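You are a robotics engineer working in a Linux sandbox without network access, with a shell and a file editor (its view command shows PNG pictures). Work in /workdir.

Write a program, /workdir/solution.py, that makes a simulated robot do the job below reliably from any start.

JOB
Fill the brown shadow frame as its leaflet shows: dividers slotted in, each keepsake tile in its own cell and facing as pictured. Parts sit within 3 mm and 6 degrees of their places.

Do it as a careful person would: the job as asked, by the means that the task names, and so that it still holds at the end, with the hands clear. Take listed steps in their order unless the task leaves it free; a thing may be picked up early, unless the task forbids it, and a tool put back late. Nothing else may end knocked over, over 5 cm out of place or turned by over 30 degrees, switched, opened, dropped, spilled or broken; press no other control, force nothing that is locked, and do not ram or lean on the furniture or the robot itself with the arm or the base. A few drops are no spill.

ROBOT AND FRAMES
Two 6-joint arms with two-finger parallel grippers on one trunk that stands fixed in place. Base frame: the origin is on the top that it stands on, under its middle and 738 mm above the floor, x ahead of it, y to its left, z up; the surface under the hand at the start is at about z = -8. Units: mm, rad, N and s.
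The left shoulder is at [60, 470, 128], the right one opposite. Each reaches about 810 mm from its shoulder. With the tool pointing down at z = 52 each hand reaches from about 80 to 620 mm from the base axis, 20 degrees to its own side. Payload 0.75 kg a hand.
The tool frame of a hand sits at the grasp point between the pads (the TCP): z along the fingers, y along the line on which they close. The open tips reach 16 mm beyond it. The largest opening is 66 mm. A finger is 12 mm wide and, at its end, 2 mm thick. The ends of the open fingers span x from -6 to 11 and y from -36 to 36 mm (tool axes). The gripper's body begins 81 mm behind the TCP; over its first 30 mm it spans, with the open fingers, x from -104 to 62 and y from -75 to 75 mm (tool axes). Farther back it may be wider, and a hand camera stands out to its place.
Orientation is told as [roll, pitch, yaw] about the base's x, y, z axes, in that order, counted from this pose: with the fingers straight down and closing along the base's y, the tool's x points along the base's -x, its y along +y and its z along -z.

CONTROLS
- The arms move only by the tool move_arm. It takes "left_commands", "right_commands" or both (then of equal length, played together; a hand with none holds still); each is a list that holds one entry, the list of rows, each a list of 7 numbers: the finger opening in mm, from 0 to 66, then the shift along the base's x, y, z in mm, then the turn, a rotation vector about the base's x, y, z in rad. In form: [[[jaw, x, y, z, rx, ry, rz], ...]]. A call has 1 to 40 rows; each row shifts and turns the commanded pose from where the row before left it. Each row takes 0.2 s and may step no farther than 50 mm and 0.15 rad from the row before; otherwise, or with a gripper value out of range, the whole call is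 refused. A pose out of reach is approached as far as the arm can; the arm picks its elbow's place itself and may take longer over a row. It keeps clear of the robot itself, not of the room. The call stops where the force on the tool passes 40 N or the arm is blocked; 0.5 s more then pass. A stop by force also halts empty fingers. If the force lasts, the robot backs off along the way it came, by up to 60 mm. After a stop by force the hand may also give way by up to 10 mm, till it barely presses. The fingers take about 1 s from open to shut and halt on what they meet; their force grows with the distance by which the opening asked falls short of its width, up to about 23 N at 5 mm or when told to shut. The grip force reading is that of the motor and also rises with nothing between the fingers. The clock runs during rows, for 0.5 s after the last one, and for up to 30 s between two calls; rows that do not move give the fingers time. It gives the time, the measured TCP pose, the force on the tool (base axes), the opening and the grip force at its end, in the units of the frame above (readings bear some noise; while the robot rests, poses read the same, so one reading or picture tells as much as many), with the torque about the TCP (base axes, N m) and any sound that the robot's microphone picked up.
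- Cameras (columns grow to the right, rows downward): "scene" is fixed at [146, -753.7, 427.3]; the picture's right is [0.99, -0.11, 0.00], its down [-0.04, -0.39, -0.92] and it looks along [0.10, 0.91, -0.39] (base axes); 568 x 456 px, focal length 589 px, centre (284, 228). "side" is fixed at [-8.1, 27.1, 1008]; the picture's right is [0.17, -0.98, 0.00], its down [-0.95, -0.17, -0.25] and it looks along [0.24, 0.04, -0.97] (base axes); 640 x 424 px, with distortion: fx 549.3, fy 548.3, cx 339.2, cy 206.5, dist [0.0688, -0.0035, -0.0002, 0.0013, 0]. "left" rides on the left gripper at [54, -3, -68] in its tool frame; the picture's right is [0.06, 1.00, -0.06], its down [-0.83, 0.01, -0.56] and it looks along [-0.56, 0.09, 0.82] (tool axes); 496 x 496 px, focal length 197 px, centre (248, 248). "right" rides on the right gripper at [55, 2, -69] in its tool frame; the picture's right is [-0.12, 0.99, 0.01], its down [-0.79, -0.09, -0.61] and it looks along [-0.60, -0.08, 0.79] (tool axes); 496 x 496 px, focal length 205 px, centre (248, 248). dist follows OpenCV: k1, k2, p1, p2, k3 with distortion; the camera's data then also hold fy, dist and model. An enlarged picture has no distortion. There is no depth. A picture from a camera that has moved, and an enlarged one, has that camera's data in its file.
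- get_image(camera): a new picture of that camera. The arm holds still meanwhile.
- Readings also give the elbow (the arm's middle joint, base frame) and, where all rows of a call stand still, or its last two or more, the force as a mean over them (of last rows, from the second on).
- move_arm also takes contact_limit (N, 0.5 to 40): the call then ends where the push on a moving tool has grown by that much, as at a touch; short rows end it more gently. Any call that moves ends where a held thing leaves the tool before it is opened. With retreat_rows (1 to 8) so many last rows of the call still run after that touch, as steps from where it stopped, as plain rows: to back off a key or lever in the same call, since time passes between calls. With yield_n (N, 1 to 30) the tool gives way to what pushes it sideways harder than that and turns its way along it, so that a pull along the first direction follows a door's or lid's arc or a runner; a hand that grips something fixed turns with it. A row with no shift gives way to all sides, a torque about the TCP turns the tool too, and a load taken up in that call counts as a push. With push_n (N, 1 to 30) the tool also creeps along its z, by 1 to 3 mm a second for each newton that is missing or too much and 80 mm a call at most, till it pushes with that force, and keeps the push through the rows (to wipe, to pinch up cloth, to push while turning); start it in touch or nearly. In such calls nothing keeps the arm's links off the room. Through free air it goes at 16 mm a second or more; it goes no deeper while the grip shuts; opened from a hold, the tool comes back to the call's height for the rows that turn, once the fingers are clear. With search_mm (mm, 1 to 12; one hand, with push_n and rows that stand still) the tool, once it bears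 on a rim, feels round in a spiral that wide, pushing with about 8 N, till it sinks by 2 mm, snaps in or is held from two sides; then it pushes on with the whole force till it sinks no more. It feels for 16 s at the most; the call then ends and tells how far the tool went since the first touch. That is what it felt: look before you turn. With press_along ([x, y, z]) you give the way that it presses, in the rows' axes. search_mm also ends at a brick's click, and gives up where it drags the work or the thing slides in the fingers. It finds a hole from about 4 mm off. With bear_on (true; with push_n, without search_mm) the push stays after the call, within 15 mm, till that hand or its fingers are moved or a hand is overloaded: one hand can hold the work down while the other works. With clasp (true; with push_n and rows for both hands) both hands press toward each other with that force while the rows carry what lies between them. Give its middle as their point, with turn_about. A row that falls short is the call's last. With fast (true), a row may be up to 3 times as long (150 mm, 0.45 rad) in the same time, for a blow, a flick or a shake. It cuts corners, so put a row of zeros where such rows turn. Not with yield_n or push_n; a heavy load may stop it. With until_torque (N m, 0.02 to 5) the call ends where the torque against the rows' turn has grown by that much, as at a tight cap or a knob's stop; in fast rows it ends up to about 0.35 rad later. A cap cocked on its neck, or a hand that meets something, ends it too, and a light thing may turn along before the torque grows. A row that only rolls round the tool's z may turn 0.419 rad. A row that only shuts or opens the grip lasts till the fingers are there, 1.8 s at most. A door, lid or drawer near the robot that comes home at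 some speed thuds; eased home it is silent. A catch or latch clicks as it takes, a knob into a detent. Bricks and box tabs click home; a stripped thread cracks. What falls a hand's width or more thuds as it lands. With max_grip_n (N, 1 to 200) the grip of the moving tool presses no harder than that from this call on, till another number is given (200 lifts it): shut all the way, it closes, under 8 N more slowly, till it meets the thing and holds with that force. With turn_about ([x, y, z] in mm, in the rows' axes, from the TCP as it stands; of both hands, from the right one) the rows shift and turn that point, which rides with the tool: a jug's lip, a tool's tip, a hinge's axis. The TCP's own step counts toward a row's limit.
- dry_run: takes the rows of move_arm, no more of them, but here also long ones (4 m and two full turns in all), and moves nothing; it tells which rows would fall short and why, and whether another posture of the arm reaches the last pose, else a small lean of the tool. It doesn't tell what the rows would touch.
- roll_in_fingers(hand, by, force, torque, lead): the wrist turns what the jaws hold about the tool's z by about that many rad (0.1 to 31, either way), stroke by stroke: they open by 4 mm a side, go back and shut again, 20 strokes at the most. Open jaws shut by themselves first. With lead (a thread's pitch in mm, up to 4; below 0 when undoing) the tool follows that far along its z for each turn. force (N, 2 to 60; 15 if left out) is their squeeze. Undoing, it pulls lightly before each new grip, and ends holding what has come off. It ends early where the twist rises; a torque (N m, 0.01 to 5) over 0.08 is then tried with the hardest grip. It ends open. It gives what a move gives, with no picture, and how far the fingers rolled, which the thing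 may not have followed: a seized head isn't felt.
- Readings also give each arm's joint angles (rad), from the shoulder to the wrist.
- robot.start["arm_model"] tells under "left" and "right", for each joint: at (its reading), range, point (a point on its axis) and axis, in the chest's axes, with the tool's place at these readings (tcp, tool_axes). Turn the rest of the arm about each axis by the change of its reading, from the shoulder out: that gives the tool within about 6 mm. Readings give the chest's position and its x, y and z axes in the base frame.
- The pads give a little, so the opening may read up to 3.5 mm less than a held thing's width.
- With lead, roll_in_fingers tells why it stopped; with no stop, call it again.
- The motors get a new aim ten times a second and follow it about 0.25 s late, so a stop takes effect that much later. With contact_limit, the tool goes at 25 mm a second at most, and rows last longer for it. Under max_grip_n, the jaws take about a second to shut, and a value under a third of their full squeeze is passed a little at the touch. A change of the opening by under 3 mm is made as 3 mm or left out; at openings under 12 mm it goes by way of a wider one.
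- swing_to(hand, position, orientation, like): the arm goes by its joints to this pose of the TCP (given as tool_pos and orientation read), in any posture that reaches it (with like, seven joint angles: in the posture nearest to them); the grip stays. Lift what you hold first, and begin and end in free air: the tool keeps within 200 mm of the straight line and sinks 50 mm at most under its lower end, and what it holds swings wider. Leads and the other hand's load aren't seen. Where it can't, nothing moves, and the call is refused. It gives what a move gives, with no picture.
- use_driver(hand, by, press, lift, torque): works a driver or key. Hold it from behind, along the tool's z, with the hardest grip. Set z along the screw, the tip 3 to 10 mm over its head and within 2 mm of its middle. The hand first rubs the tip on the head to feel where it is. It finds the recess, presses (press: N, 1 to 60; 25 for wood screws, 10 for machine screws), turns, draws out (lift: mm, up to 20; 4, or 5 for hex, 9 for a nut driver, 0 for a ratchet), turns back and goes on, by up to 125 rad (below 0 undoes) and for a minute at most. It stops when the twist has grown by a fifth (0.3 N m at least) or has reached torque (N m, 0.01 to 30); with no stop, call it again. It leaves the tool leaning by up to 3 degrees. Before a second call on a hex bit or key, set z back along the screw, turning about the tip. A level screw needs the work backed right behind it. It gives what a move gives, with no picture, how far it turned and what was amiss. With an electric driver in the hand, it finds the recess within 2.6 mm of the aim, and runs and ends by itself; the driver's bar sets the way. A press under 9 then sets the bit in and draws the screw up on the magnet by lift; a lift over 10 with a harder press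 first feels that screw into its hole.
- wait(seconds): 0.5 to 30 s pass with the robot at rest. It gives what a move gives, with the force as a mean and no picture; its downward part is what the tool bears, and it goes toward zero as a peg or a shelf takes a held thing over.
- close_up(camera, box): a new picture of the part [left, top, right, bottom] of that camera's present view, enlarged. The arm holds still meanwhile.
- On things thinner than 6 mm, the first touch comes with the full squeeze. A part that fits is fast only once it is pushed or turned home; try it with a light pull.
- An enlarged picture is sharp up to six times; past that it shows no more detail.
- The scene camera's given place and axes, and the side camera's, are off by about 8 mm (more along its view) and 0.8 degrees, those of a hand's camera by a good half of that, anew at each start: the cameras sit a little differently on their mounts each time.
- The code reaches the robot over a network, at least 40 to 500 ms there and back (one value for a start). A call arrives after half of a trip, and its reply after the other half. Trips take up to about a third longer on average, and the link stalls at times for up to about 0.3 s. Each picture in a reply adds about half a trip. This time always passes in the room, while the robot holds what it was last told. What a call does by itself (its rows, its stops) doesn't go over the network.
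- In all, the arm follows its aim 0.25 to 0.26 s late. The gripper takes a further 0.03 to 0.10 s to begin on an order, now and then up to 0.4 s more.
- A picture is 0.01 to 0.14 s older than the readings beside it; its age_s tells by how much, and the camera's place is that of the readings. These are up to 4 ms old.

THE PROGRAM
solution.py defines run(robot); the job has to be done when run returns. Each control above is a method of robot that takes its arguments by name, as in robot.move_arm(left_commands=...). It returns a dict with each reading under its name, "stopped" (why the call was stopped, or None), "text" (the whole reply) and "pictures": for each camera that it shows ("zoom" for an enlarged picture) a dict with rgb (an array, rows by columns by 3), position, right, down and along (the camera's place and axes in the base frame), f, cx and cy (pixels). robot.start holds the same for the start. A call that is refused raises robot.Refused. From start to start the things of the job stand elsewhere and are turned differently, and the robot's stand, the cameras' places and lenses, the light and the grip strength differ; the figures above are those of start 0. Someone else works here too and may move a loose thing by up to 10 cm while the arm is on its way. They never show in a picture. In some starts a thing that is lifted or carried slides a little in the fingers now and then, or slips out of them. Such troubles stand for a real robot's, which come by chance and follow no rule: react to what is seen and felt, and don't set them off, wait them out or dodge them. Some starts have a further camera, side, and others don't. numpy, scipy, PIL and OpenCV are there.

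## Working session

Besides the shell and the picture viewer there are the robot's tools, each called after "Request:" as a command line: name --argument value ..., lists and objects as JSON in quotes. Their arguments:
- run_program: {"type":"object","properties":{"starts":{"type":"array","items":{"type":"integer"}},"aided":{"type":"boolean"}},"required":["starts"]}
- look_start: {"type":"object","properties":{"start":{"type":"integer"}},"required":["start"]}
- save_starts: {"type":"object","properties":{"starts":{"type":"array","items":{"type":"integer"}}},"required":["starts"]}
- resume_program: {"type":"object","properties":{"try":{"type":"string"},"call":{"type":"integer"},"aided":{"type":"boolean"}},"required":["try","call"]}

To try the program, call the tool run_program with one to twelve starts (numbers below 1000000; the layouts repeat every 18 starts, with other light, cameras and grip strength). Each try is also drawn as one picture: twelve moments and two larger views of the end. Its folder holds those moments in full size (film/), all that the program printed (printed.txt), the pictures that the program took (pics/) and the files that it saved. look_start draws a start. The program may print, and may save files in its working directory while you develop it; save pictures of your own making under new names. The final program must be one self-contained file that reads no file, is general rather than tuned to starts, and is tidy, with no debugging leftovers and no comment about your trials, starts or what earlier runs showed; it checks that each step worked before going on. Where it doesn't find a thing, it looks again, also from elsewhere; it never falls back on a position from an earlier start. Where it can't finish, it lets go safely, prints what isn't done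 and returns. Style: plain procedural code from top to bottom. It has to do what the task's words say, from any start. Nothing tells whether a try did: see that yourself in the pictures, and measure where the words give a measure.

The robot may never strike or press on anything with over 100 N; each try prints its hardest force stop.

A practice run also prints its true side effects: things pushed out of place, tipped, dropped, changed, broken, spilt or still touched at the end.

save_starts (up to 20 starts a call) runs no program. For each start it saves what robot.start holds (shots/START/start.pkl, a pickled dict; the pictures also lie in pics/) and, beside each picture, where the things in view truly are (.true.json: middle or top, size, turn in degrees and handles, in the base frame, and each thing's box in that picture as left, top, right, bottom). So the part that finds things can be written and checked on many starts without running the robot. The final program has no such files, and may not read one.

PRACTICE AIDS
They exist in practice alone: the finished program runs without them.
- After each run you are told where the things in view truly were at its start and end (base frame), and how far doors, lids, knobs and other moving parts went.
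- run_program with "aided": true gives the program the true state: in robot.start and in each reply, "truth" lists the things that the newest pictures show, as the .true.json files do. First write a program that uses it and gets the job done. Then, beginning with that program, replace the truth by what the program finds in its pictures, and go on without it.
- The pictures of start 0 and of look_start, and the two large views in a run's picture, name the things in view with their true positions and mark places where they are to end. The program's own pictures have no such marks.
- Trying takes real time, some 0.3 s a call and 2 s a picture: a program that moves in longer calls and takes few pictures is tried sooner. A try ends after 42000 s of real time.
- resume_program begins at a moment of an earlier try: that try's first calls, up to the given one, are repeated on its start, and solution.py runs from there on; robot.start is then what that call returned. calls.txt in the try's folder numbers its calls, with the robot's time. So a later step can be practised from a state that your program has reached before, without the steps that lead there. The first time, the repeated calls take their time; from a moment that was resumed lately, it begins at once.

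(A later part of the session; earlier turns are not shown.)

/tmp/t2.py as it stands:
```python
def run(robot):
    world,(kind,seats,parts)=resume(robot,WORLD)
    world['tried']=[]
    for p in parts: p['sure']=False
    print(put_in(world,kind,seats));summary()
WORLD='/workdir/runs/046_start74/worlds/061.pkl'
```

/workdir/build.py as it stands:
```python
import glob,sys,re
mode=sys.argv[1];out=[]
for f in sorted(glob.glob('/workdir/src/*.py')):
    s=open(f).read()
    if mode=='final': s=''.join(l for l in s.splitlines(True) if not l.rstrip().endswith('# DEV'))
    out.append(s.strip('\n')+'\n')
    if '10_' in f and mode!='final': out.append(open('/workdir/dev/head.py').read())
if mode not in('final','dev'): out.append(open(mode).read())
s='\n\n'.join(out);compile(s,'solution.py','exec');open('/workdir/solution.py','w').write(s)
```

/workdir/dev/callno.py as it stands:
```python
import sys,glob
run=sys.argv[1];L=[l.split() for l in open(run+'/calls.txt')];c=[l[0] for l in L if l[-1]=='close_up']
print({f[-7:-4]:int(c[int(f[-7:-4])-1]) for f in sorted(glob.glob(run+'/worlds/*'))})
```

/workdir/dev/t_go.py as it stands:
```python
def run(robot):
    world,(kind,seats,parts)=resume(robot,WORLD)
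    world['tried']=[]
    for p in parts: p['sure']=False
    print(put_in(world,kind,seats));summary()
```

```bash
cd /workdir && cat src/75_handling.py src/90_main.py
```

```text
# ---------------------------------------------------------------- picking up and setting down

TILE_GRIP, EDGE_GRIP, FULL_GRIP = 9, 14, 200
PRESS = 20
TIPS = np.array([(PAD_X, -15, TIP_Z), (PAD_X, 15, TIP_Z)])
PADS = shift(PAD_X, 0, 10) @ ON_EDGE


def holds(move):
    return abs(move["arm"]["opening"] - move["shut"]) < (1.2 if move["shut"] < 6 else 5)


def has_snapped(move):
    """Whether a divider that was pinched by its edges has turned upright between the pads."""
    return move["edgewise"] and 0.8 < move["arm"]["opening"] < 4.5


def held_part(move):
    """The part, at the pose that it now has in the fingers."""
    move["part"]["pose"] = tool_pose(move["arm"]) @ move["held"]
    return move["part"]


def approach(world, move):
    """Look at the part once more from just above it, then lower the open fingers round it. Tells whether that worked."""
    arm, part, grip = move["arm"], move["part"], move["grip"]
    divider, flat, offered = part["kind"] in HALF_LENGTH, move["edgewise"], "meeting" in move
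    part["sure"], arm["jaw"] = False, 50.0
    world["tried"].append(part["pose"] @ grip)
    if not travel(world, arm, part["pose"] @ grip @ shift(0, 0, -HOVER - 12 * flat)):
        return False
    move["view"] = look(arm, None if divider else corners(part), 50)
    axes = part["pose"] @ shift(0, 0, DIVIDER_HEIGHT / 2) @ ON_EDGE if flat else part["pose"]
    doubt = (3, 3, 3, 0.06, 0.03, 0.04) if abs(axes[2, 2]) < 0.998 else (3, 3, 1.5, 0.008, 0.008, 0.04)
    found = locate([move["view"]], part, others_of(world, part), doubt, (30, 7) if divider and not offered else 7, 0.04, axes)
    log("hover", move["view"]["n"], round(found["score"], 2), found["count"], d6(found["pose"], part["pose"]))  # DEV
    if found["score"] > (0.45 if divider else 0.55) and found["count"] > 30:
        part["pose"] = found["pose"]
    elif not offered:
        return False
    goal, arm["jaw"] = part["pose"] @ grip, move["opening"]
    upward = np.array([0, 0, 1]) if flat else part["pose"][:3, 2]
    settle(arm, shift(*upward * (GRIP_DEPTH + 6)) @ goal, TIPS, (1.0, 1.5), 7)
    return lower(arm, goal)


def grasp(world, move):
    """Close the fingers on a part. Tells whether they hold it."""
    if not approach(world, move):
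        return False
    arm, part, grip = move["arm"], move["part"], move["grip"]
    divider, flat, goal = part["kind"] in HALF_LENGTH, move["edgewise"], part["pose"] @ grip
    if flat:
        log("  pressing", arm["force"], difference(tool_pose(arm), goal)[:3])  # DEV
        relax(arm)
        log("  pressing", arm["force"], difference(tool_pose(arm), goal)[:3])  # DEV
    elif norm(apply(tool_pose(arm), TIPS) - apply(goal, TIPS), axis=1).max() > 2:
        settle(arm, goal, TIPS, (1.2, 1.2), 3)
    miss = difference(inv(goal) @ tool_pose(arm) @ PADS, PADS)
    set_jaw(arm, 0, max_grip_n=EDGE_GRIP if flat else FULL_GRIP if divider else TILE_GRIP)
    set_jaw(arm, 0)
    move["held"] = inv(grip @ nudged(np.eye(4), miss * (1, 0, 1, 0, 1, 0), PADS[:3, 3]))
    move.update(shut=max(arm["opening"], move["width"] - 5.5), posture=inv(underside(part)) if flat else np.eye(4))
    log("shut", arm["opening"], round(move["width"], 1), miss)  # DEV
    world["holding"][arm["name"]] = move
    if max(0.8, move["width"] - 5.5) < arm["opening"] < move["width"] + 3 or has_snapped(move):
        return True
    let_go(world, move)
    return False


def let_go(world, move):
    """Open the fingers a little and draw them off the part."""
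    arm = move["arm"]
    set_jaw(arm, max(arm["jaw"], move["width"] + 10), max_grip_n=FULL_GRIP)
    world["holding"].pop(arm["name"], None)
    away = -tool_pose(arm)[:3, 2] if move["edgewise"] else (tool_pose(arm) @ inv(move["grip"]))[:3, 2]
    return glide(arm, shift(*HOVER * away) @ tool_pose(arm), 10)


def measure_hold(world, move, views, margin):
    """Measure the part in the fingers. Its old pose stays unless a new one fits better by the margin."""
    part, tool = held_part(move), tool_pose(move["arm"])
    others = others_of(world, part)
    doubt = (3, 3, 0.5, 0.008, 0.008, 0.08) if move["width"] < 6 else (3, 2, 1.5, 0.2 if move["edgewise"] else 0.02, 0.06, 0.06)
    kept = fit(views, part, others, np.full(6, 1e-5), 1.0)
    found = locate(views, part, others, doubt, 7, 0.2, tool @ PADS)
    for turn in (-0.35, 0.35) if found["score"] < 0.65 and part["kind"] in BASE_COLOURS else ():
        swung = dict(part, pose=tool @ PADS @ spin(0, 0, turn) @ inv(PADS) @ move["held"])
        found = max(found, locate(views, swung, others, doubt, 7, 0.15, tool @ PADS), key=lambda fitted: fitted["score"])
    log("    hold", views[0]["n"], np.array([kept["score"], found["score"]]), found["count"], d6(found["pose"], part["pose"]))  # DEV
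    if found["score"] > max(kept["score"] + margin, 0.3):
        move["held"] = inv(tool) @ found["pose"]
    return held_part(move)


def pry(move):
    """Raise a flat divider a little and roll it toward upright, so that it can't stay wedged between the stand's blocks."""
    part, tool = held_part(move), tool_pose(move["arm"])
    axes = shift(*middle_of(part)) @ spin(0, 0, yaw_of(part["pose"]))
    rolls = [axes @ shift(0, 0, 11) @ spin(roll, 0, 0) @ inv(axes) for roll in (0.5, -0.5)]
    rolls.sort(key=lambda roll: -abs((roll @ part["pose"])[2, 2]))
    return any(glide(move["arm"], roll @ tool, 3) for roll in rolls)


def lift(world, move):
    """Grip a part and lift it. Tells whether it came along."""
    arm = move["arm"]
    log("== pick", move["part"]["kind"], arm["name"], round(move["cost"], 1), d6(move["grip"] @ pose(DOWN, 0)))  # DEV
    if not grasp(world, move):
        return False
    move["stood"], above = dict(move["part"]), raised(arm, tool_pose(arm), tool_pose(arm)[2, 3] + HOVER)
    if move["edgewise"] and not has_snapped(move) and lies_over(middle_of(move["part"]), world["stand"], 0):
        pry(move)
    return glide(arm, above, 10) and holds(move)


def stays_behind(world, move, base):
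    """Whether the stand or the frame is still seen on the table now that a divider has been lifted off it."""
    others = [thing for thing in others_of(world, base) if thing is not move["part"]]
    before, after = (locate([view], base, others + [divider], ON_TABLE, 12, 0.08)["score"]
                     for view, divider in ((move["view"], move["stood"]), (look(move["arm"]), move["part"])))
    log("  stays?", base["kind"], round(before, 2), round(after, 2))  # DEV
    return after >= 0.6 * before


def pick(world, move):
    """Lift a part and see that it came alone and how it hangs. A divider that brings its base along is put back."""
    arm, part = move["arm"], move["part"]
    if not (park(world, arm["other"]) and lift(world, move)):
        return False
    held_part(move)
    bases = [base for base in (world["stand"], world["frame"]) if lies_over(middle_of(move["stood"]), base, 0)]
    if part["kind"] in BASE_COLOURS:
        measure_hold(world, move, [look(arm, corners(part), 70)], 0)
    elif not all(stays_behind(world, move, base) for base in bases):
        world["stuck"].append(move["stood"])
        lower(arm, move["stood"]["pose"] @ inv(move["held"]))
        held_part(move)
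        let_go(world, move)
        return False
    return True


def set_down(world, move, places):
    """Put the held part in the first of these places that suits the arm, and let go of it."""
    arm = move["arm"]
    for goal in (place @ inv(move["held"]) for place in places):
        if not holds(move):
            break
        if pose_cost(world, arm, move["part"], goal, move["width"]) < 30 and travel(world, arm, shift(0, 0, 25) @ goal):
            settle(arm, shift(0, 0, 10) @ goal, TIPS, (2, 1.5), 4)
            lower(arm, shift(0, 0, -2) @ goal)
            break
    held_part(move)
    log("set down", holds(move), move["part"]["pose"][:3, 3])  # DEV
    let_go(world, move)


def relay(world, options, seats, limit):
    """Move a part to a place from which an arm can bring it to its seat at a cost under the limit. Tells whether there is one."""
    part = min(options, key=lambda option: option["cost"])["part"]
    without = dict(world, loose=[thing for thing in world["loose"] if thing is not part])
    for place in free_places(world, part)[:90:3]:
        move = best_move(world, [option for option in options if option["part"] is part], [place])
        onward = move and move["cost"] < 12 and best_move(without, grip_options(without, dict(part, pose=place)), seats)
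        if onward and onward["cost"] < limit:
            if pick(world, move):
                set_down(world, move, [place] + free_places(world, part))
            return True
    return False


def hand_over(world, giving, taking):
    """Pass a divider from hand to hand. Tells whether the second hand has it."""
    giver, taker, part = giving["arm"], taking["arm"], giving["part"]
    if not (park(world, taker) and travel(world, giver, taking["meeting"] @ giving["grip"]) and holds(giving)):
        return False
    measure_hold(world, giving, [look(giver, corners(held_part(giving)))], 0)
    view = visit(world, corners(part), (-90, 110 * taker["side"], 230), arms=[taker], alone=False)
    if view:
        axes = part["pose"] @ shift(0, 0, DIVIDER_HEIGHT / 2)
        seen = locate([view], part, others_of(world, part), (4, 4, 4, 0.05, 0.05, 0.03), 12, 0.05, axes)
        log("  offered", view["n"], round(seen["score"], 2), seen["count"], d6(seen["pose"], part["pose"]))  # DEV
        part["pose"] = seen["pose"] if seen["score"] > 0.4 else part["pose"]
    if not (holds(giving) and grasp(dict(world, gap=-10), taking)):
        glide(taker, tool_pose(taker) @ shift(0, 0, -HOVER))
        return False
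    let_go(world, giving)
    glide(giver, tool_pose(giver) @ shift(0, 0, -50))
    return park(world, giver) and holds(taking)


def loosen(world, move):
    """Push a jammed divider along its length with one finger, while the other one holds the stand still."""
    arm, part, force = move["arm"], move["part"], 0
    log("== pick stroke", arm["name"], round(move["cost"], 1), move["anchor"], len(move["steps"]))  # DEV
    if not (park(world, arm["other"]) and approach(world, move)):
        return
    anchor, world["stuck"] = apply(part["pose"], move["anchor"]), []
    for grip, arm["jaw"] in 3 * move["steps"][:1] + move["steps"]:
        force += 0.4 * (PRESS - arm["force"][2])
        if not bear_down(arm, part["pose"] @ grip, anchor, force):
            break
        log("  stroke", round(force), arm["force"], round(arm["jaw"]), arm["opening"], d6(tool_pose(arm), part["pose"] @ grip), TR(arm))  # DEV
    else:
        if arm["opening"] > arm["jaw"] + 0.5:
            set_jaw(arm, arm["jaw"] - 3)
    log("  stroke end", arm["force"], arm["opening"], TR(arm))  # DEV
    relax(arm)
    log("  eased", arm["force"], d6(tool_pose(arm), part["pose"] @ grip), TR(arm))  # DEV
    arm["jaw"] += 4
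    glide(arm, shift(0, 0, HOVER) @ tool_pose(arm), 6)
    log("  up", TR(arm))  # DEV
# ---------------------------------------------------------------- the job


def make_world(robot):
    left, right = make_arm(robot, "left"), make_arm(robot, "right")
    left["other"], right["other"] = right, left
    return dict(arms=dict(left=left, right=right), holding={}, gap=35, table=-5.0, scale=1.0, frame=None, stand=None,
                leaflet=None, plan=None, loose=[], built=[], stuck=[], tried=[], surveys=0)


def get_bearings(world):
    """Find the frame, read the leaflet, and see where the stand and the tiles are. Tells whether all that worked."""
    for _ in range(4):
        views = survey(world) if world["frame"] else find_frame(world)
        if not views:
            continue
        if not world["plan"]:
            world["leaflet"] = find_leaflet(world, views)
            world["plan"] = world["leaflet"] and read_leaflet(world)
        world["stand"] = world["plan"] and find_stand(world, views)
        if world["stand"]:
            world["loose"] = [tile for kind in BASE_COLOURS for tile in spot_tile(world, views, kind)[:1]]
            return True
    return False


def steps_of(world):
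    """What goes where, in the leaflet's order. A part that is the same both ways round has two seats."""
    steps = [("long", shift(0, side * GROOVE_Y, FLOOR)) for side in (-1, 1)]
    steps += [("short", shift(side * GROOVE_X, 0, FLOOR) @ spin(0, 0, QUARTER)) for side in (-1, 1)]
    steps += [(kind, reading["seat"]) for kind, reading in world["plan"].items()]
    steps = [(kind, pose(seat[:3, :3], seat[:3, 3] * world["scale"])) for kind, seat in steps]
    return [(kind, [seat, seat @ HALF_TURN] if kind in ("long", "short", "spool") else [seat]) for kind, seat in steps]


def empty_hands(world):
    """Put what the hands still hold on the bare table. A divider that may be upside down is leant over, to lie flat."""
    for move in list(world["holding"].values()):
        if has_snapped(move):
            move.update(shut=move["arm"]["opening"], posture=spin(0.5 * (move["posture"][2, 2] < 0.1), 0, 0) @ move["posture"])
        if not holds(move):
            held_part(move)
        park(world, move["arm"]["other"])
        set_down(world, move, [place @ move["posture"] for place in free_places(world, move["part"])])


def plan_passing(world, part, places):
    """The grips of both hands for passing a flat divider to the one that then reaches one of these places, or None."""
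    options = [option for arm in world["arms"].values() for option in grip_options(world, part, [arm])[:3]]
    plans = ((giving, plan_taking(world, giving, places)) for giving in sorted(options, key=lambda option: option["cost"]))
    return next((plan for plan in plans if plan[1]), None)


def stand_up(world, part, places):
    """Pass a flat divider to the other hand; one that is hemmed in or leans is only lifted. Gives a move to its seat, or None."""
    level = abs(part["pose"][2, 2]) < 0.15
    direct = level and plan_passing(world, part, places)
    passing = level and (direct or plan_passing(world, part, free_places(world, part)[:8]))
    if passing:
        return passing[1] if pick(world, passing[0]) and hand_over(world, *passing) and direct else None
    part["sure"] = False
    for option in grip_options(world, part)[:1]:
        pick(world, option)
    return None


def fetch(world, kind, seats):
    """Get a part of this kind into a hand that can reach its seat. Gives that move, or None if it takes another go."""
    parts = find_dividers(world, kind) if kind in HALF_LENGTH else find_tile(world, kind)
    places = [world["frame"]["pose"] @ seat for seat in seats]
    dump(world, (kind, seats, parts))  # DEV
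    astray = [part for part in parts if lies_over(middle_of(part), world["frame"], 0)]
    jammed = [part for part in parts if is_jammed(world, part)]
    parts = astray[:1] or [part for part in parts if not is_flat(part) and not is_jammed(world, part)] or jammed or parts[:1]
    if not parts:
        return None
    strokes = [stroke for part in jammed if parts is jammed for stroke in plan_strokes(world, part)]
    if strokes:
        loosen(world, min(strokes, key=lambda stroke: stroke["cost"]))
        return None
    if is_flat(parts[0]):
        return stand_up(world, parts[0], places)
    options = [option for part in parts for option in grip_options(world, part)]
    move = best_move(world, options, places)
    cost = move["cost"] if move else np.inf
    awkward = options and cost > (min(option["cost"] for option in options) + 6 if kind in HALF_LENGTH else 2)
    if awkward and relay(world, options, places, min(4, cost - 1.5)):
        return None
    return move if move and pick(world, move) else None


def put_in(world, kind, seats):
    """Bring a part of this kind to its seat, trying again in other ways till it is seen to sit there."""
    world["tried"] = []
    for _ in range(16):
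        move = fetch(world, kind, seats)
        if move:
            move["seat"] = inv(world["frame"]["pose"]) @ move["place"]
            if insert(world, move):
                let_go(world, move)
        empty_hands(world)
        for part in [part for part in world["loose"] if part["kind"] == kind and lies_over(middle_of(part), world["frame"], 0)]:
            seat = min(seats, key=lambda seat: norm(difference(world["frame"]["pose"] @ seat, part["pose"])[3:]))
            if is_seated(world, look_into_frame(world), part, seat):
                build_in(world, part, seat)
                return True
    return False


def run(robot):
    world = make_world(robot)
    undone = ["long", "long", "short", "short"] + list(BASE_COLOURS)
    try:
        if get_bearings(world):
            for kind, seats in steps_of(world):
                if not put_in(world, kind, seats):
                    break
            for kind in still_seated(world):
                undone.remove(kind)
        else:
            print("The frame, its leaflet or the dividers' stand could not be made out.")
    except robot.Refused as refusal:
        print("The robot refused a call:", refusal)
    empty_hands(world)
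    for arm in 2 * list(world["arms"].values()):
        park(world, arm)
    names = [kind + (" divider" if kind in HALF_LENGTH else " tile") for kind in undone]
    print("Not in the frame: " + ", ".join(names) + "." if names else "The frame is filled as its leaflet shows.")
    summary()  # DEV
```

```bash
cd /workdir && wc runs/048_start72/log.txt; cut -c1-200 runs/048_start72/log.txt | sed -n 1,110p
```

```text
  219  2338 13728 runs/048_start72/log.txt
frame 0.7940039038658142 0.9910625620655412
cal left 10 0.99 1017 [ 8.11  4.96 -8.26  0.02  0.03  0.03]
cal left 11 0.99 1015 [ 1.33  3.43 -0.67  0.    0.01 -0.  ]
cal left 12 0.97 1006 [-2.2   0.69 -2.89 -0.    0.   -0.01]
cal left 13 0.98 994 [-0.75  0.09 -0.94 -0.    0.   -0.  ]
cal left 14 0.99 1018 [-0.35 -0.33  0.16  0.   -0.    0.  ]
cal left 15 0.98 1018 [ 0.3  -0.29 -0.64  0.   -0.   -0.  ]
cal left 16 0.9 904 [-0.05 -0.78 -1.02 -0.   -0.    0.  ]
cal left 17 0.89 916 [ 0.27 -0.91  0.01 -0.   -0.   -0.  ]
fingers 18 0.7615894039735099 [ 0.12  0.29 -0.72] [ 0.17 -0.01  0.29]
cal right 19 0.99 998 [-21.15   7.51   4.17   0.04   0.02  -0.03]
cal right 20 0.98 957 [-6.36 -1.26 -0.1   0.    0.01  0.  ]
cal right 21 0.99 891 [-1.08  0.33 -1.   -0.    0.02  0.  ]
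cal right 22 0.98 1014 [-0.69 -0.55 -0.02  0.    0.    0.  ]
cal right 23 0.99 957 [-0.05  0.37  0.38  0.    0.    0.  ]
cal right 24 0.98 931 [-0.28 -0.5  -0.08 -0.01  0.01 -0.  ]
cal right 25 0.99 786 [-0.51 -0.01 -0.17 -0.    0.    0.  ]
cal right 26 0.99 871 [ 0.32  0.9   0.21 -0.01  0.   -0.  ]
fingers 27 0.7922077922077922 [ 0.54 -0.03 -0.79] [-0.12 -0.05 -0.71]
calibrated [0.7  2.13 0.79 0.77 0.45 1.03 0.76 1.49 2.05 2.92 2.47 1.24 2.34 1.72 1.13 1.93] [ 232.27 -115.62   -8.63] 128.96393677715068 185.12220866220795 [array([ 0.89,  0.31, -0.46, -0.75, -1.74, 
way round 543.2737380233262 128.96393677715068
leaflet [0.55, 0.14, 0.08, 0.15]
plan [0.14 0.08 0.16 0.18 0.17] heart0/0 spool2/0 truck4/0 photo6/0 star8/0
relocate stand 29 0.6994979977607727 0.9258474576271186 [ 0.8  -1.4  -2.35 -0.22 -0.01 -2.44]
  divider long False 48 0.7 748 [301.61 313.78  12.58]
  divider long False 47 0.72 533 [261.56 337.22  12.32]
  divider short False 41 0.76 388 [358.66 298.54  12.55]
  divider short False 41 0.8 384 [320.5  310.72  12.33]
  divider long True 26 0.29 391 [453.08 245.3   -7.16]
== pick long left 1.2 [  0.37  -0.    25.45  22.44  -0.   178.6 ]
hover 32 0.73 197 [ 1.54  0.4  -0.29 -0.17 -0.08 -0.  ]
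shut 2.2 3.0 [-0.62 -1.1  -0.23 -0.    0.    0.  ]
  stays? stand 0.9 0.84
    frame 34 1.0 377 [ 1.14 -0.53 -0.4   0.1   0.03 -0.05]
    frame 35 1.0 275 [ 0.2   0.07  0.3   0.   -0.01 -0.01]
    frame 36 0.98 576 [ 0.45 -0.77  2.04 -0.3  -0.23  0.22]
    hold 35 [0.4  0.58] 467 [-1.67  0.82  0.54  0.72 -0.28  0.57]
  sight [-2.87  1.28 28.34  0.86 -0.17  0.57] held [-1.15  0.82  0.17  0.72 -0.19  0.57]
  peck [0. 0.] 5 [ 0.02 -0.21 23.63 -0.05 -0.05  0.07]
    frame 37 1.0 213 [-0.21 -0.01  0.06 -0.02  0.02 -0.02]
    frame 38 0.99 626 [ 0.69 -0.7   1.91 -0.18 -0.23  0.17]
    hold 37 [0.52 0.58] 439 [0.01 0.1  0.24 0.39 0.38 0.11]
  sight [ 0.31  0.95 16.57  0.14  0.18  0.14] held [-1.15  0.82  0.17  0.72 -0.19  0.57]
  sink 0 [-0.57  0.88  8.96  0.04  0.15  0.05] [ 0.7 -0.6  1.5]
  sink 0 [0.5  0.72 0.44 0.04 0.03 0.03] [-1.   0.4  0.8]
    frame 39 0.97 809 [-1.16  0.77 -0.45  0.14 -0.33 -0.18]
    frame 40 0.99 962 [ 0.03  0.61  0.23 -0.09  0.31 -0.04]
seated? long 39 [0.97 0.98 0.98 0.97] [-0.03 -0.06  0.02 -0.29  0.09 -0.14]
== pick long left 2.1 [-15.46   0.    25.45   0.   -14.32   0.  ]
hover 41 0.13 217 [-12.28   4.38   0.04   0.01   0.01  -1.15]
relocate stand 42 0.6524161696434021 0.8728070175438597 [-0.3   2.33  0.28  0.14 -0.02 -0.9 ]
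  divider long True 51 0.98 308 [298.15 314.17   2.07]
  divider short False 41 0.76 374 [356.42 298.25  11.52]
  divider short False 41 0.75 557 [318.27 310.98  11.26]
  divider short True 21 0.28 321 [448.71 261.36  -7.  ]
== pick long left 0.8 [ -83.58  -12.33   10.83    0.   -128.26  126.29]
hover 45 0.98 94 [-0.06 -0.75  0.33  0.02 -0.01  0.07]
  pressing [ 0.9 -0.3  0.4] [-1.25 -1.05  0.55]
  pressing [ 0.9 -0.5 -0.8] [-0.75 -1.15 -0.66]
shut 21.3 22.1 [-1.39 -0.38  0.68  0.   -0.01  0.  ]
STOP stopped in row 7 (left hand): the held thing left the tool; the commanded pose is now the measured one []
set down False [308.03 311.61  35.53]
relocate stand 46 0.6098257899284363 0.8670520231213873 [-1.56  0.86  0.17 -0.09  0.02  2.83]
  divider long True 51 0.97 308 [296.62 312.62   2.32]
  divider short False 41 0.75 569 [316.98 310.15  11.49]
  divider short False 31 0.65 399 [353.65 284.34  11.4 ]
== pick long left 2.2 [ -83.58  -12.41   10.92    0.   -127.79  126.76]
hover 49 0.98 106 [ 0.05 -0.3   0.28  0.    0.01  0.03]
  pressing [ 0.8 -0.9  1. ] [-0.77 -0.43 -0.09]
  pressing [0.4 0.6 0.2] [-1.67  0.07 -1.13]
shut 21.3 22.1 [-0.38 -1.71  1.13  0.01  0.   -0.01]
STOP stopped in row 7 (left hand): the held thing left the tool; the commanded pose is now the measured one []
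set down False [306.61 310.96  35.58]
relocate stand 50 0.5896698236465454 0.880466472303207 [1.6  1.19 0.02 0.03 0.01 2.96]
  divider long True 48 1.0 286 [296.27 314.58   2.25]
  divider short False 41 0.66 583 [313.97 313.33  10.71]
  divider short False 27 0.57 384 [350.07 282.49  11.46]
== pick long left 2.2 [ 87.43 -10.6   11.48  87.03  11.42  10.94]
hover 53 0.91 77 [ 0.75  0.58 -0.28 -0.01 -0.05  0.02]
  pressing [ 0.3 -0.6  0.8] [-0.41 -0.13  0.44]
  pressing [ 0.9  0.2 -0.8] [-0.8  -0.03 -0.44]
shut 21.3 22.1 [ 0.07  0.8   0.49 -0.   -0.    0.  ]
STOP stopped in row 7 (left hand): the held thing left the tool; the commanded pose is now the measured one []
set down False [304.85 312.19  30.44]
relocate stand 54 0.6097044348716736 0.8730569948186528 [-0.31  7.24 -0.43 -0.19 -0.05  0.21]
  divider long True 53 0.95 450 [289.11 315.54   2.15]
  divider short False 41 0.78 569 [309.93 314.55  11.17]
  divider short False 26 0.58 577 [343.47 275.9   11.14]
== pick long left 3.6 [ -83.58  -12.23   11.31    0.   -125.72  128.82]
hover 57 0.96 93 [ 0.18 -0.68  0.23 -0.    0.06  0.08]
  pressing [1.2 0.8 1.3] [-1.32  0.89  0.27]
  pressing [0.8 0.  0.8] [-1.23  0.87 -0.94]
shut 21.3 22.1 [ 0.58 -1.41  0.94  0.    0.    0.01]
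STOP stopped in row 7 (left hand): the held thing left the tool; the commanded pose is now the measured one []
set down False [298.1  313.41  32.31]
relocate stand 58 0.6015956401824951 0.8726287262872628 [ 1.4   6.61  0.37  0.16  0.04 -2.04]
  divider long True 50 0.99 291 [283.27 318.26   2.51]
  divider short False 41 0.61 506 [301.08 317.06  11.14]
  divider short False 28 0.58 376 [334.68 287.54  11.69]
== pick long left 3.8 [ 87.43 -11.    11.1   89.05  11.28  11.19]
hover 61 0.93 121 [ 0.55  0.2   0.29 -0.02  0.    0.  ]
  pressing [0.  0.  0.6] [-0.12  0.25  0.77]
  pressing [ 2.   0.4 -0.1] [-0.62  0.45  0.64]
shut 21.3 22.1 [-0.12  0.73 -0.69 -0.   -0.   -0.  ]
STOP stopped in row 7 (left hand): the held thing left the tool; the commanded pose is now the measured one []
set down False [291.77 318.04  29.84]
relocate stand 62 0.6218398213386536 0.8829787234042553 [ 1.02  7.06 -0.05 -0.04  0.02  0.53]
  divider long True 49 0.94 376 [276.33 320.99   1.85]
  divider short False 41 0.62 505 [294.35 320.29  10.55]
  divider short False 28 0.55 517 [330.79 289.67  11.29]
```

```bash
cd /workdir && cat dev/b1.py; python3 dev/b1.py runs/048_start72 3 1 29 32 33 41 42 45 46 49 53; ls runs/048_start72 | head -30
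```

```text
exec(open('/workdir/dev/load.py').read())
run=sys.argv[1]
ims=[]
for n in sys.argv[4:]:
    v=load_view(run,int(n));ims.append(draw(v,[],float(sys.argv[3]),str(n)))
mont(ims,int(sys.argv[2]),'v/m.png')
calls.txt
film
film.png
log.txt
pics
printed.txt
solution.py
views
worlds
```

View /workdir/v/m.png

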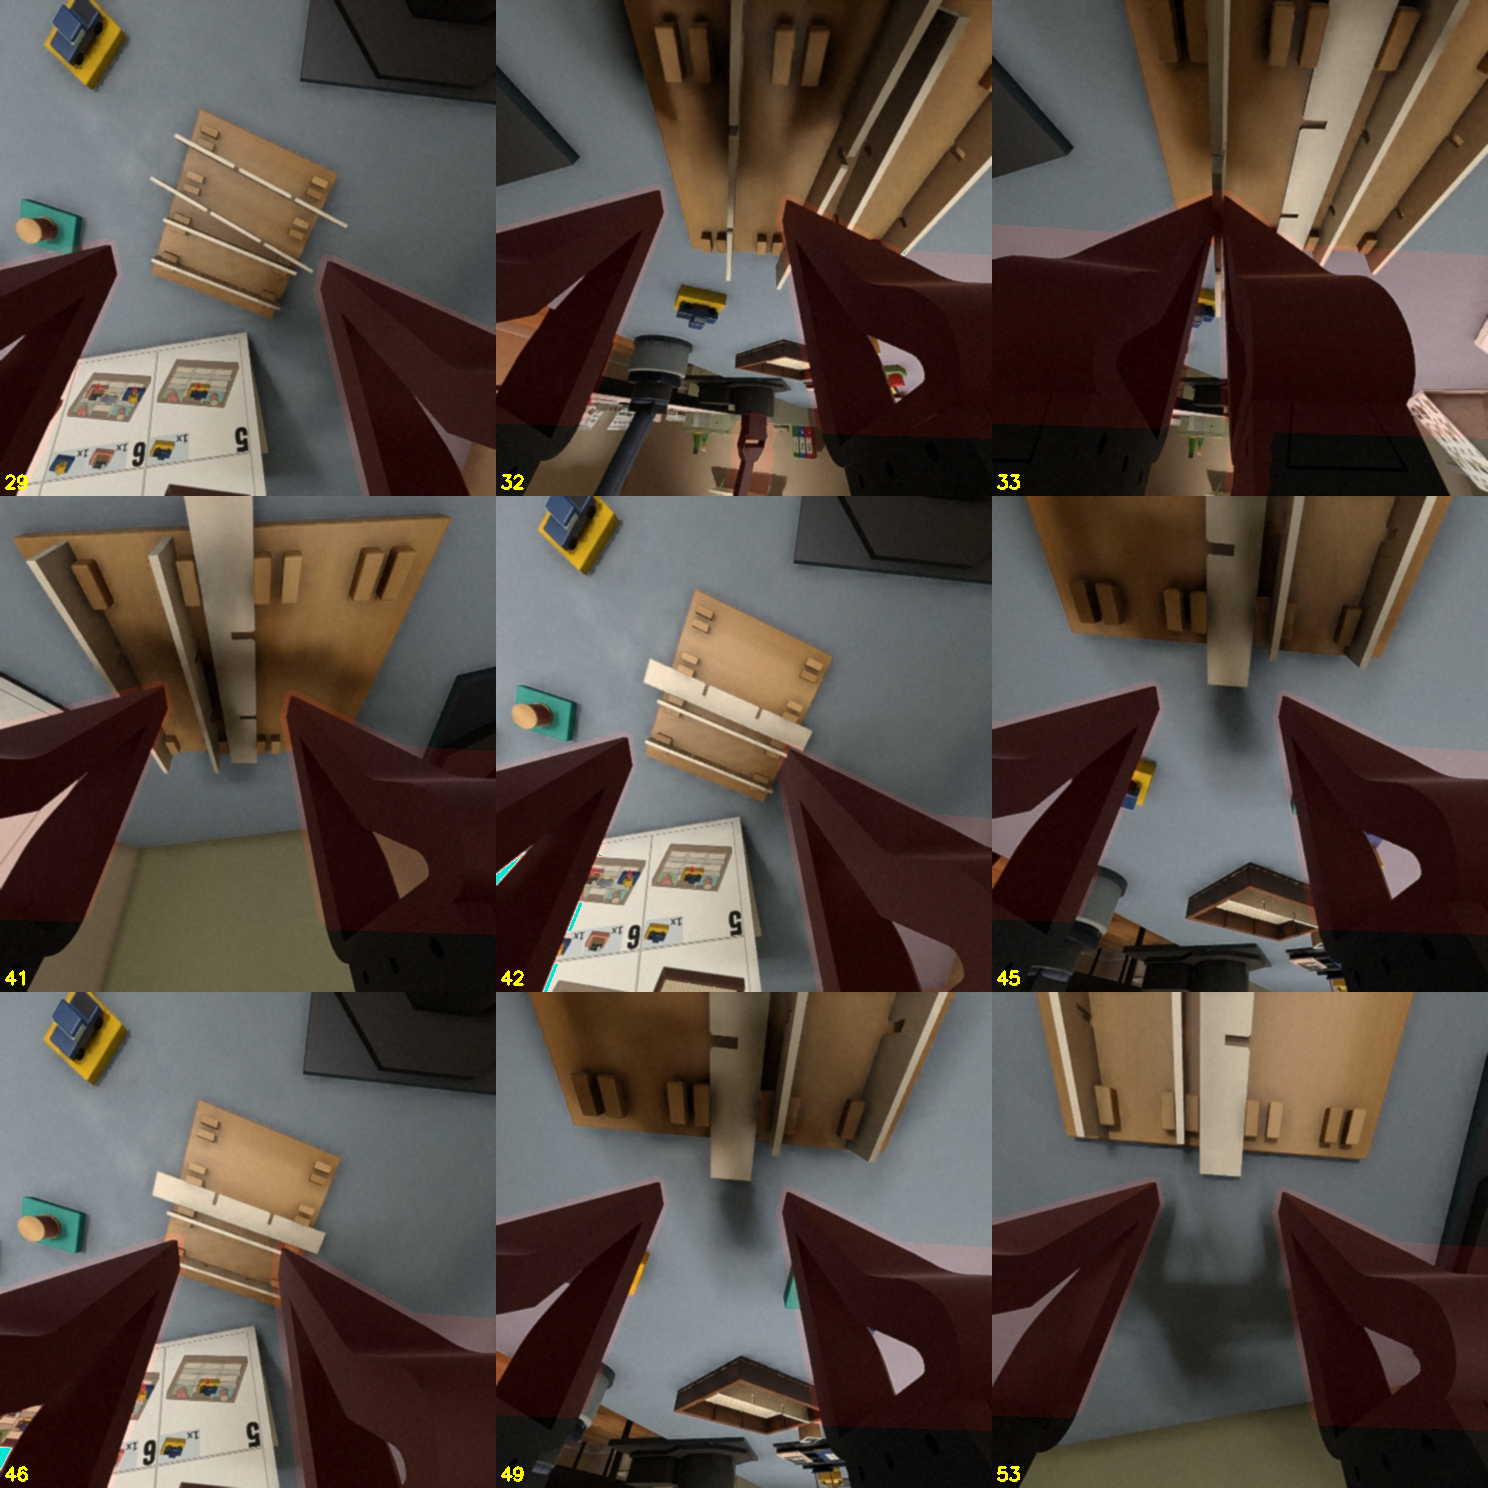

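```bash
cd /workdir && grep -n -B7 -A3 "STOP" runs/048_start76/log.txt | cut -c1-170; echo ======; grep -n -A400 "pick short" runs/048_start87/log.txt | grep -v "frame \|sight\|sink" | cut -c1-150 | sed -n 1,100p
```

```text
46-    frame 40 0.95 700 [ 0.48  1.64 -0.32 -0.2   0.21 -0.13]
47-seated? long 39 [0.9  0.89 0.89 0.9 ] [ 0.46 -0.56  0.05 -0.07 -0.02  0.08]
48-== pick long left 1.4 [ -89.05  -12.18   12.1     0.   -125.56  128.97]
49-hover 41 1.0 172 [-2.04 -1.94 -0.93 -0.02  0.09  0.14]
50-  pressing [-0.2  5.8 16.5] [-0.79  0.45  2.29]
51-  pressing [ 0.3 -2.8  2.9] [-0.96  0.93  2.41]
52-shut 22.7 23.6 [ 0.42 -1.33 -2.42  0.    0.    0.  ]
53:STOP stopped in row 7 (left hand): the held thing left the tool; the commanded pose is now the measured one []
54-set down False [132.93 323.1   34.06]
55-relocate stand 42 0.7058447003364563 0.9376391982182628 [ 0.2   0.6   0.08 -0.16  0.01  0.19]
56-  divider long True 57 0.97 330 [122.   327.31  -0.23]
======
67:== pick short left 0.0 [ -3.7    0.    24.57   0.     0.   180.  ]
68-hover 50 0.11 95 [-1.04  5.51 -0.13 -0.05 -0.01 -3.44]
69-relocate stand 51 0.7110225558280945 0.7707423580786026 [ 0.21  2.03 -0.33 -0.05 -0.01 -0.52]
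70-  divider short True 39 0.89 440 [258.05 361.17   6.26]
71-  divider short True 37 0.79 527 [207.73 315.32   3.26]
72:== pick short left 1.7 [ 29.19   9.07   8.11  -0.   144.14 107.82]
73-hover 54 0.89 195 [ 1.08 -0.07  1.6  -1.59  0.3   0.24]
74-  pressing [0.2 0.4 1. ] [ 0.52 -0.03  0.65]
75-  pressing [0.8 0.2 0.4] [-0.79  0.95 -0.26]
76-STOP stopped in row 4 (left hand): the held thing left the tool; the commanded pose is now the measured one []
77-shut 2.1 21.4 [ 1.16  0.37  0.4   0.    0.   -0.  ]
78-set down True [ 123.59 -119.63    7.36]
79-relocate stand 55 0.7290899753570557 0.9121621621621622 [ 1.14 -1.81  0.13  0.07 -0.02 -0.49]
80-  divider short True 41 1.0 287 [ 133.4  -119.78   -5.64]
81:== pick short left 1.7 [ -29.7   -11.17   12.09    0.   -119.67  134.46]
82-hover 58 0.93 109 [ 4.09 -0.58 -3.28 -0.87  0.23 -0.21]
83-  pressing [-0.4  0.4  3.7] [-0.9  -0.8   1.55]
84-  pressing [ 0.6 -0.4  3.5] [-0.79 -0.9   1.45]
85-shut 21.0 21.8 [-0.24 -1.21 -1.47  0.01 -0.   -0.  ]
86-STOP stopped in row 8 (left hand): the held thing left the tool; the commanded pose is now the measured one []
87-set down False [213.41 325.71  34.07]
88-relocate stand 59 0.7365081906318665 0.8871331828442438 [ 0.92  6.76 -0.1  -0.06  0.02 -1.35]
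89-  divider short True 33 0.87 401 [201.72 314.76   6.22]
90:== pick short left 0.2 [  49.87  -12.47   10.75    0.   -127.46  127.1 ]
91-hover 62 0.96 245 [ 0.66  0.58 -1.77  0.   -0.01 -0.18]
92-  pressing [0.8 0.1 9.2] [0.1  0.15 1.06]
93-  pressing [ 0.  -0.9 -0.4] [ 0.71 -0.2   1.81]
94-shut 21.0 21.6 [-0.27  0.71 -1.8  -0.   -0.    0.  ]
95-    hold 63 [0.7  0.94] 231 [0.64 0.51 0.1  0.46 0.11 0.26]
96-  offered 64 0.9 224 [ 1.1   0.53  0.57 -0.6   0.09 -0.12]
97-hover 65 0.63 178 [-0.53 -0.63  0.81 -0.14 -0.16  0.07]
98-shut 2.1 3.0 [-1.2 -0.6  0.4 -0.  -0.   0. ]
102-    hold 67 [0.35 0.76] 324 [-0.65 -0.05 -1.37 -0.04  0.04 -0.2 ]
104-  peck [0. 0.] 0 [ 0.03  0.04 24.88  0.03 -0.29 -0.06]
107-    hold 69 [0.73 0.75] 306 [ 0.09 -0.06  0.33 -0.04 -0.11  0.02]
114-seated? short 71 [0.85 0.85 0.85 0.85] [ 0.63 -0.1   0.29 -0.13 -0.12 -0.01]
115:== pick short left 1.3 [ -29.7   -10.48   12.62    0.   -115.76  137.84]
116-hover 73 0.93 110 [ 2.07  0.95 -1.39  0.1  -0.36 -0.21]
117-  pressing [ 0.1 -0.2  3.9] [-0.28 -0.49  0.51]
118-  pressing [ 0.7 -1.1  1.6] [-0.39 -0.38  0.5 ]
119-shut 20.6 21.8 [-0.05 -0.56 -0.51  0.    0.   -0.  ]
120-  stays? stand 0.93 0.93
121-set down True [212.47 322.56  37.25]
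122-relocate stand 75 0.7365848422050476 0.9020501138952164 [ 0.41  0.41 -0.13  0.06  0.01 -1.09]
123-  divider short True 37 0.85 419 [202.86 311.73   5.32]
124:== pick short left 1.9 [  32.24    9.13    9.22   13.65 -128.82 -108.64]
125-hover 78 0.94 124 [ 2.78 -0.97  1.74  0.3   0.39  0.05]
126-  pressing [-1.1  0.3 13.6] [-0.43 -0.41  2.33]
127-  pressing [-0.6 -0.1 -0.7] [-2.26  1.71  3.29]
128-shut 20.6 21.8 [ 3.57 -0.88 -2.54  0.    0.01  0.  ]
129-  stays? stand 0.89 0.84
130-set down True [195.18 309.5   39.35]
131-relocate stand 80 0.7359244227409363 0.9018264840182648 [ 0.32  1.41  0.23  0.01 -0.   -0.54]
132-  divider short True 31 0.86 453 [203.92 311.63   7.02]
133:== pick short left 3.0 [-29.7    7.52  14.05  -0.    98.71 150.52]
134-hover 83 0.94 165 [ 2.43 -1.95  0.86  3.27  0.66 -0.86]
135-  pressing [-2.2  2.8 13.2] [-0.06  0.02  3.42]
136-  pressing [ 0.2 -0.9  7.6] [ 0.04 -0.08  3.42]
137-shut 2.4 21.0 [-0.15 -0.2  -3.41  0.   -0.    0.  ]
138-set down True [194.3  308.31  34.65]
139-relocate stand 84 0.7286918759346008 0.8967889908256881 [-0.04  1.58 -0.2  -0.05 -0.07 -0.22]
140-  divider short True 34 0.77 524 [201.17 309.11   5.03]
141:== pick short left 3.6 [  39.13    9.07   12.38   16.37 -109.27 -130.26]
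142-hover 87 0.87 150 [ 2.36 -1.35  1.42 -0.49  0.28  0.35]
143-  pressing [-1.1  0.7 12.8] [-0.21 -0.89  2.41]
144-  pressing [ 1.  -0.1 -0.4] [-1.78  0.48  2.58]
145-shut 20.6 21.8 [ 2.13 -1.2  -2.19  0.    0.01 -0.  ]
146-  stays? stand 0.89 0.8
147-set down True [190.64 304.49  36.14]
148-relocate stand 89 0.7282072305679321 0.8954545454545455 [ 1.14  1.05 -0.03 -0.04  0.03  0.47]
149-  divider short True 37 0.84 421 [200.71 308.04   5.96]
150:== pick short left 3.0 [ -68.01    9.15    9.23   13.66 -128.77 -108.7 ]
151-hover 92 0.87 101 [ 1.98 -0.7   1.4   0.59  0.12 -0.44]
152-  pressing [ 0.2 -0.1  3.7] [-0.39 -0.24  0.72]
153-  pressing [-0.2 -0.5  6.2] [-0.4 -0.2  0.6]
154-shut 20.6 21.8 [ 0.18 -0.53 -0.55  0.   -0.   -0.01]
155-  stays? stand 0.96 0.98
156-set down True [ 199.58 -211.81    0.36]
157-relocate stand 94 0.826598584651947 0.9279475982532751 [ 0.46  1.44  0.08  0.09  0.01 -0.54]
158-  divider short True 41 0.99 282 [ 185.71 -211.93   -5.29]
159:== pick short right 0.2 [ 57.27 -12.48  10.75  90.13   0.     0.  ]
160-hover 97 1.0 146 [ 0.27 -0.1  -1.1  -0.02  0.08  0.16]
161-  pressing [-0.2 -2.1  4.7] [-0.27  0.73  1.36]
162-  pressing [1.4 0.5 6.9] [-0.27  0.73  1.36]
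163-shut 21.0 21.6 [-0.77  0.27 -1.35  0.   -0.    0.01]
164-    hold 98 [0.18 0.78] 112 [ 1.05 -0.3   0.51 -3.27  0.49  0.58]
165-  offered 99 0.94 206 [-0.53  0.49 -0.5   2.77  0.09 -1.22]
166-hover 100 0.98 157 [ 2.03  0.4   0.93  0.1  -0.1   0.13]
167-shut 1.8 3.0 [ 1.14 -0.76 -0.42 -0.   -0.    0.  ]
171-    hold 102 [0.28 0.58] 359 [ 1.27  0.04 -2.35 -0.15 -1.07 -0.06]
173-  peck [0. 0.] 3 [-0.15  0.4  24.17  0.05 -0.13 -0.03]
176-    hold 104 [0.76 0.75] 352 [ 0.27 -0.03  0.16 -0.08 -0.02  0.03]
182-seated? short 106 [0.9  0.89 0.88 0.88] [-0.23 -0.25  0.5   0.16 -0.07  0.02]
183-tile heart 108 (0.97, 254, array([  52.9 , -170.76,   -6.75,   -0.16,    0.17, -102.2 ]))
184-  facing [3.85 0.99]
185-== pick heart right 0.2 [  0.     2.01  36.48   0.     0.   -90.  ]
186-hover 109 0.92 261 [-1.29 -0.04 -0.13 -0.79 -0.01 -0.04]
187-shut 29.0 30.2 [-0.39  0.61 -0.43 -0.    0.    0.  ]
188-    hold 110 [0.08 0.65] 188 [-0.47 -1.38  0.85 -0.1   0.67 -0.97]
191-    hold 112 [0.86 0.87] 180 [ 0.08 -0.06 -0.14 -0.   -0.08  0.31]
```

```bash
cd /workdir && cat dev/go.sh; cat dev/head.py; python3 dev/callno.py runs/048_start72 | head; ls dev
```

```text
(cat /workdir/dev/t_go.py; echo "WORLD='/workdir/runs/$1/worlds/$2.pkl'") > /tmp/t2.py; python3 /workdir/build.py /tmp/t2.py
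import pickle, time
STAT=[]
np.set_printoptions(suppress=True,linewidth=200,precision=2)
def log(*a): print(*a,file=open('log.txt','a'))
def draw(v,things,k=1.5,text=None):
    im=np.clip(v['image'],0,255).astype(np.uint8);im[v['clear']==0,0]+=25
    im=cv2.resize(im,None,fx=k,fy=k,interpolation=cv2.INTER_CUBIC)
    for i,th in enumerate(things):
        P,n,d=visible_edges(v,th,[o for o in things if o is not th])
        for u in (pixels(v,P)+.5)*k-.5: cv2.circle(im,(int(u[0]*16),int(u[1]*16)),16,[(0,255,0),(255,0,255),(0,255,255)][min(i,2)],-1,cv2.LINE_AA,4)
    if text: cv2.putText(im,text,(4,im.shape[0]-8),0,.6,(255,255,0),2)
    return im
NV=[0]
def keep_view(view,picture):
    import os
    os.makedirs('views',exist_ok=True);NV[0]+=1;view['n']=NV[0]
    pickle.dump(dict(view,image=cv2.imencode('.jpg',picture['rgb'],[cv2.IMWRITE_JPEG_QUALITY,97,cv2.IMWRITE_JPEG_SAMPLING_FACTOR,cv2.IMWRITE_JPEG_SAMPLING_FACTOR_444])[1],clear=cv2.imencode('.png',view['clear'])[1]),open(f'views/{NV[0]:03d}.pkl','wb'))
def load_view(run,n):
    v=pickle.load(open(f'{run}/views/{n:03d}.pkl','rb'))
    v['image']=cv2.GaussianBlur(cv2.imdecode(v['image'],1).astype(np.float32),(0,0),.8);v['clear']=cv2.imdecode(v['clear'],0);return v
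STEPS=[]
def d6(a,b=np.eye(4)):
    d=inv(b)@a;return np.r_[d[:3,3],np.degrees(rotvec(d[:3,:3]))]
def save(name,v,things,k=1.5): cv2.imwrite(name+'.jpg',draw(v,things,k,name)[:,:,::-1])
def summary():
    L=open('log.txt').read().split('\n');o=[]
    for l in L:
        if l.startswith('== pick'): o.append(' '+l.split()[2][:2]+l.split()[3][0].upper())
        elif l.startswith('  peck'): o.append('.')
        elif l.startswith('  sink') and l.split()[1]!='0': o.append('~')
        elif l.startswith('set down'): o.append('v')
        elif l.startswith('relocate'): o.append('r')
        elif l.startswith('seated?'): o.append('?')
        elif l[:3] in('STO','DRY','HEA'): o.append('['+l[:40]+']')
    print(''.join(o)[:600],'pics',NV[0],'cpu',round(time.process_time()))
def dump(world,extra=None):
    import os,copy
    os.makedirs('worlds',exist_ok=True)
    arms=list(world['arms'].values());keep=[(a['robot'],a['lens']) for a in arms]
    for a in arms: a['robot']=None;a['lens']=dict(a['lens'],rgb=np.zeros(np.shape(a['lens']['rgb'])[:2]+(0,)))
    pickle.dump((world,extra),open(f'worlds/{NV[0]:03d}.pkl','wb'))
    for a,k in zip(arms,keep): a['robot'],a['lens']=k
def resume(robot,path):
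    world,extra=pickle.load(open(path,'rb'))
    for a in world['arms'].values(): a['robot']=robot
    return world,extra
def truth(robot,cam='scene',key='divider'):
    r=robot.get_image(camera=cam)
    return [(t['name'][:9],t['centre'],t['yaw'],t['tilt']) for t in r.get('truth',[]) if key in t['name']]
def TR(arm): return ''
{'031': 103, '040': 149, '044': 165, '048': 192, '052': 219, '056': 249, '060': 276, '064': 305, '068': 333, '072': 361, '076': 388, '080': 415, '084': 443, '088': 470, '092': 497, '096': 527, '100': 559}
__pycache__
a1.py
a2.py
a3.py
a4.py
a5.py
a6.py
a7.py
a8.py
b1.py
b2.py
b3.py
b4.py
b5.py
b6.py
b7.py
b8.py
c1.py
c2.py
c3.py
c4.py
c5.py
callno.py
d1.py
d2.py
fmove.py
go.sh
head.py
judge.py
k0.py
l1.py
load.py
old_handling.py
p1.py
shapefit.py
sub.py
t_common.py
t_dry.py
t_e1.py
t_e2.py
t_e3.py
t_e4.py
t_go.py
t_s1.py
t_survey.py
t_w1.py
t_w2.py
t_w3.py
t_w4.py
t_w5.py
undef.py
v0.py
w1.py
w2.py
w3.py
w4.py
w5.py
```

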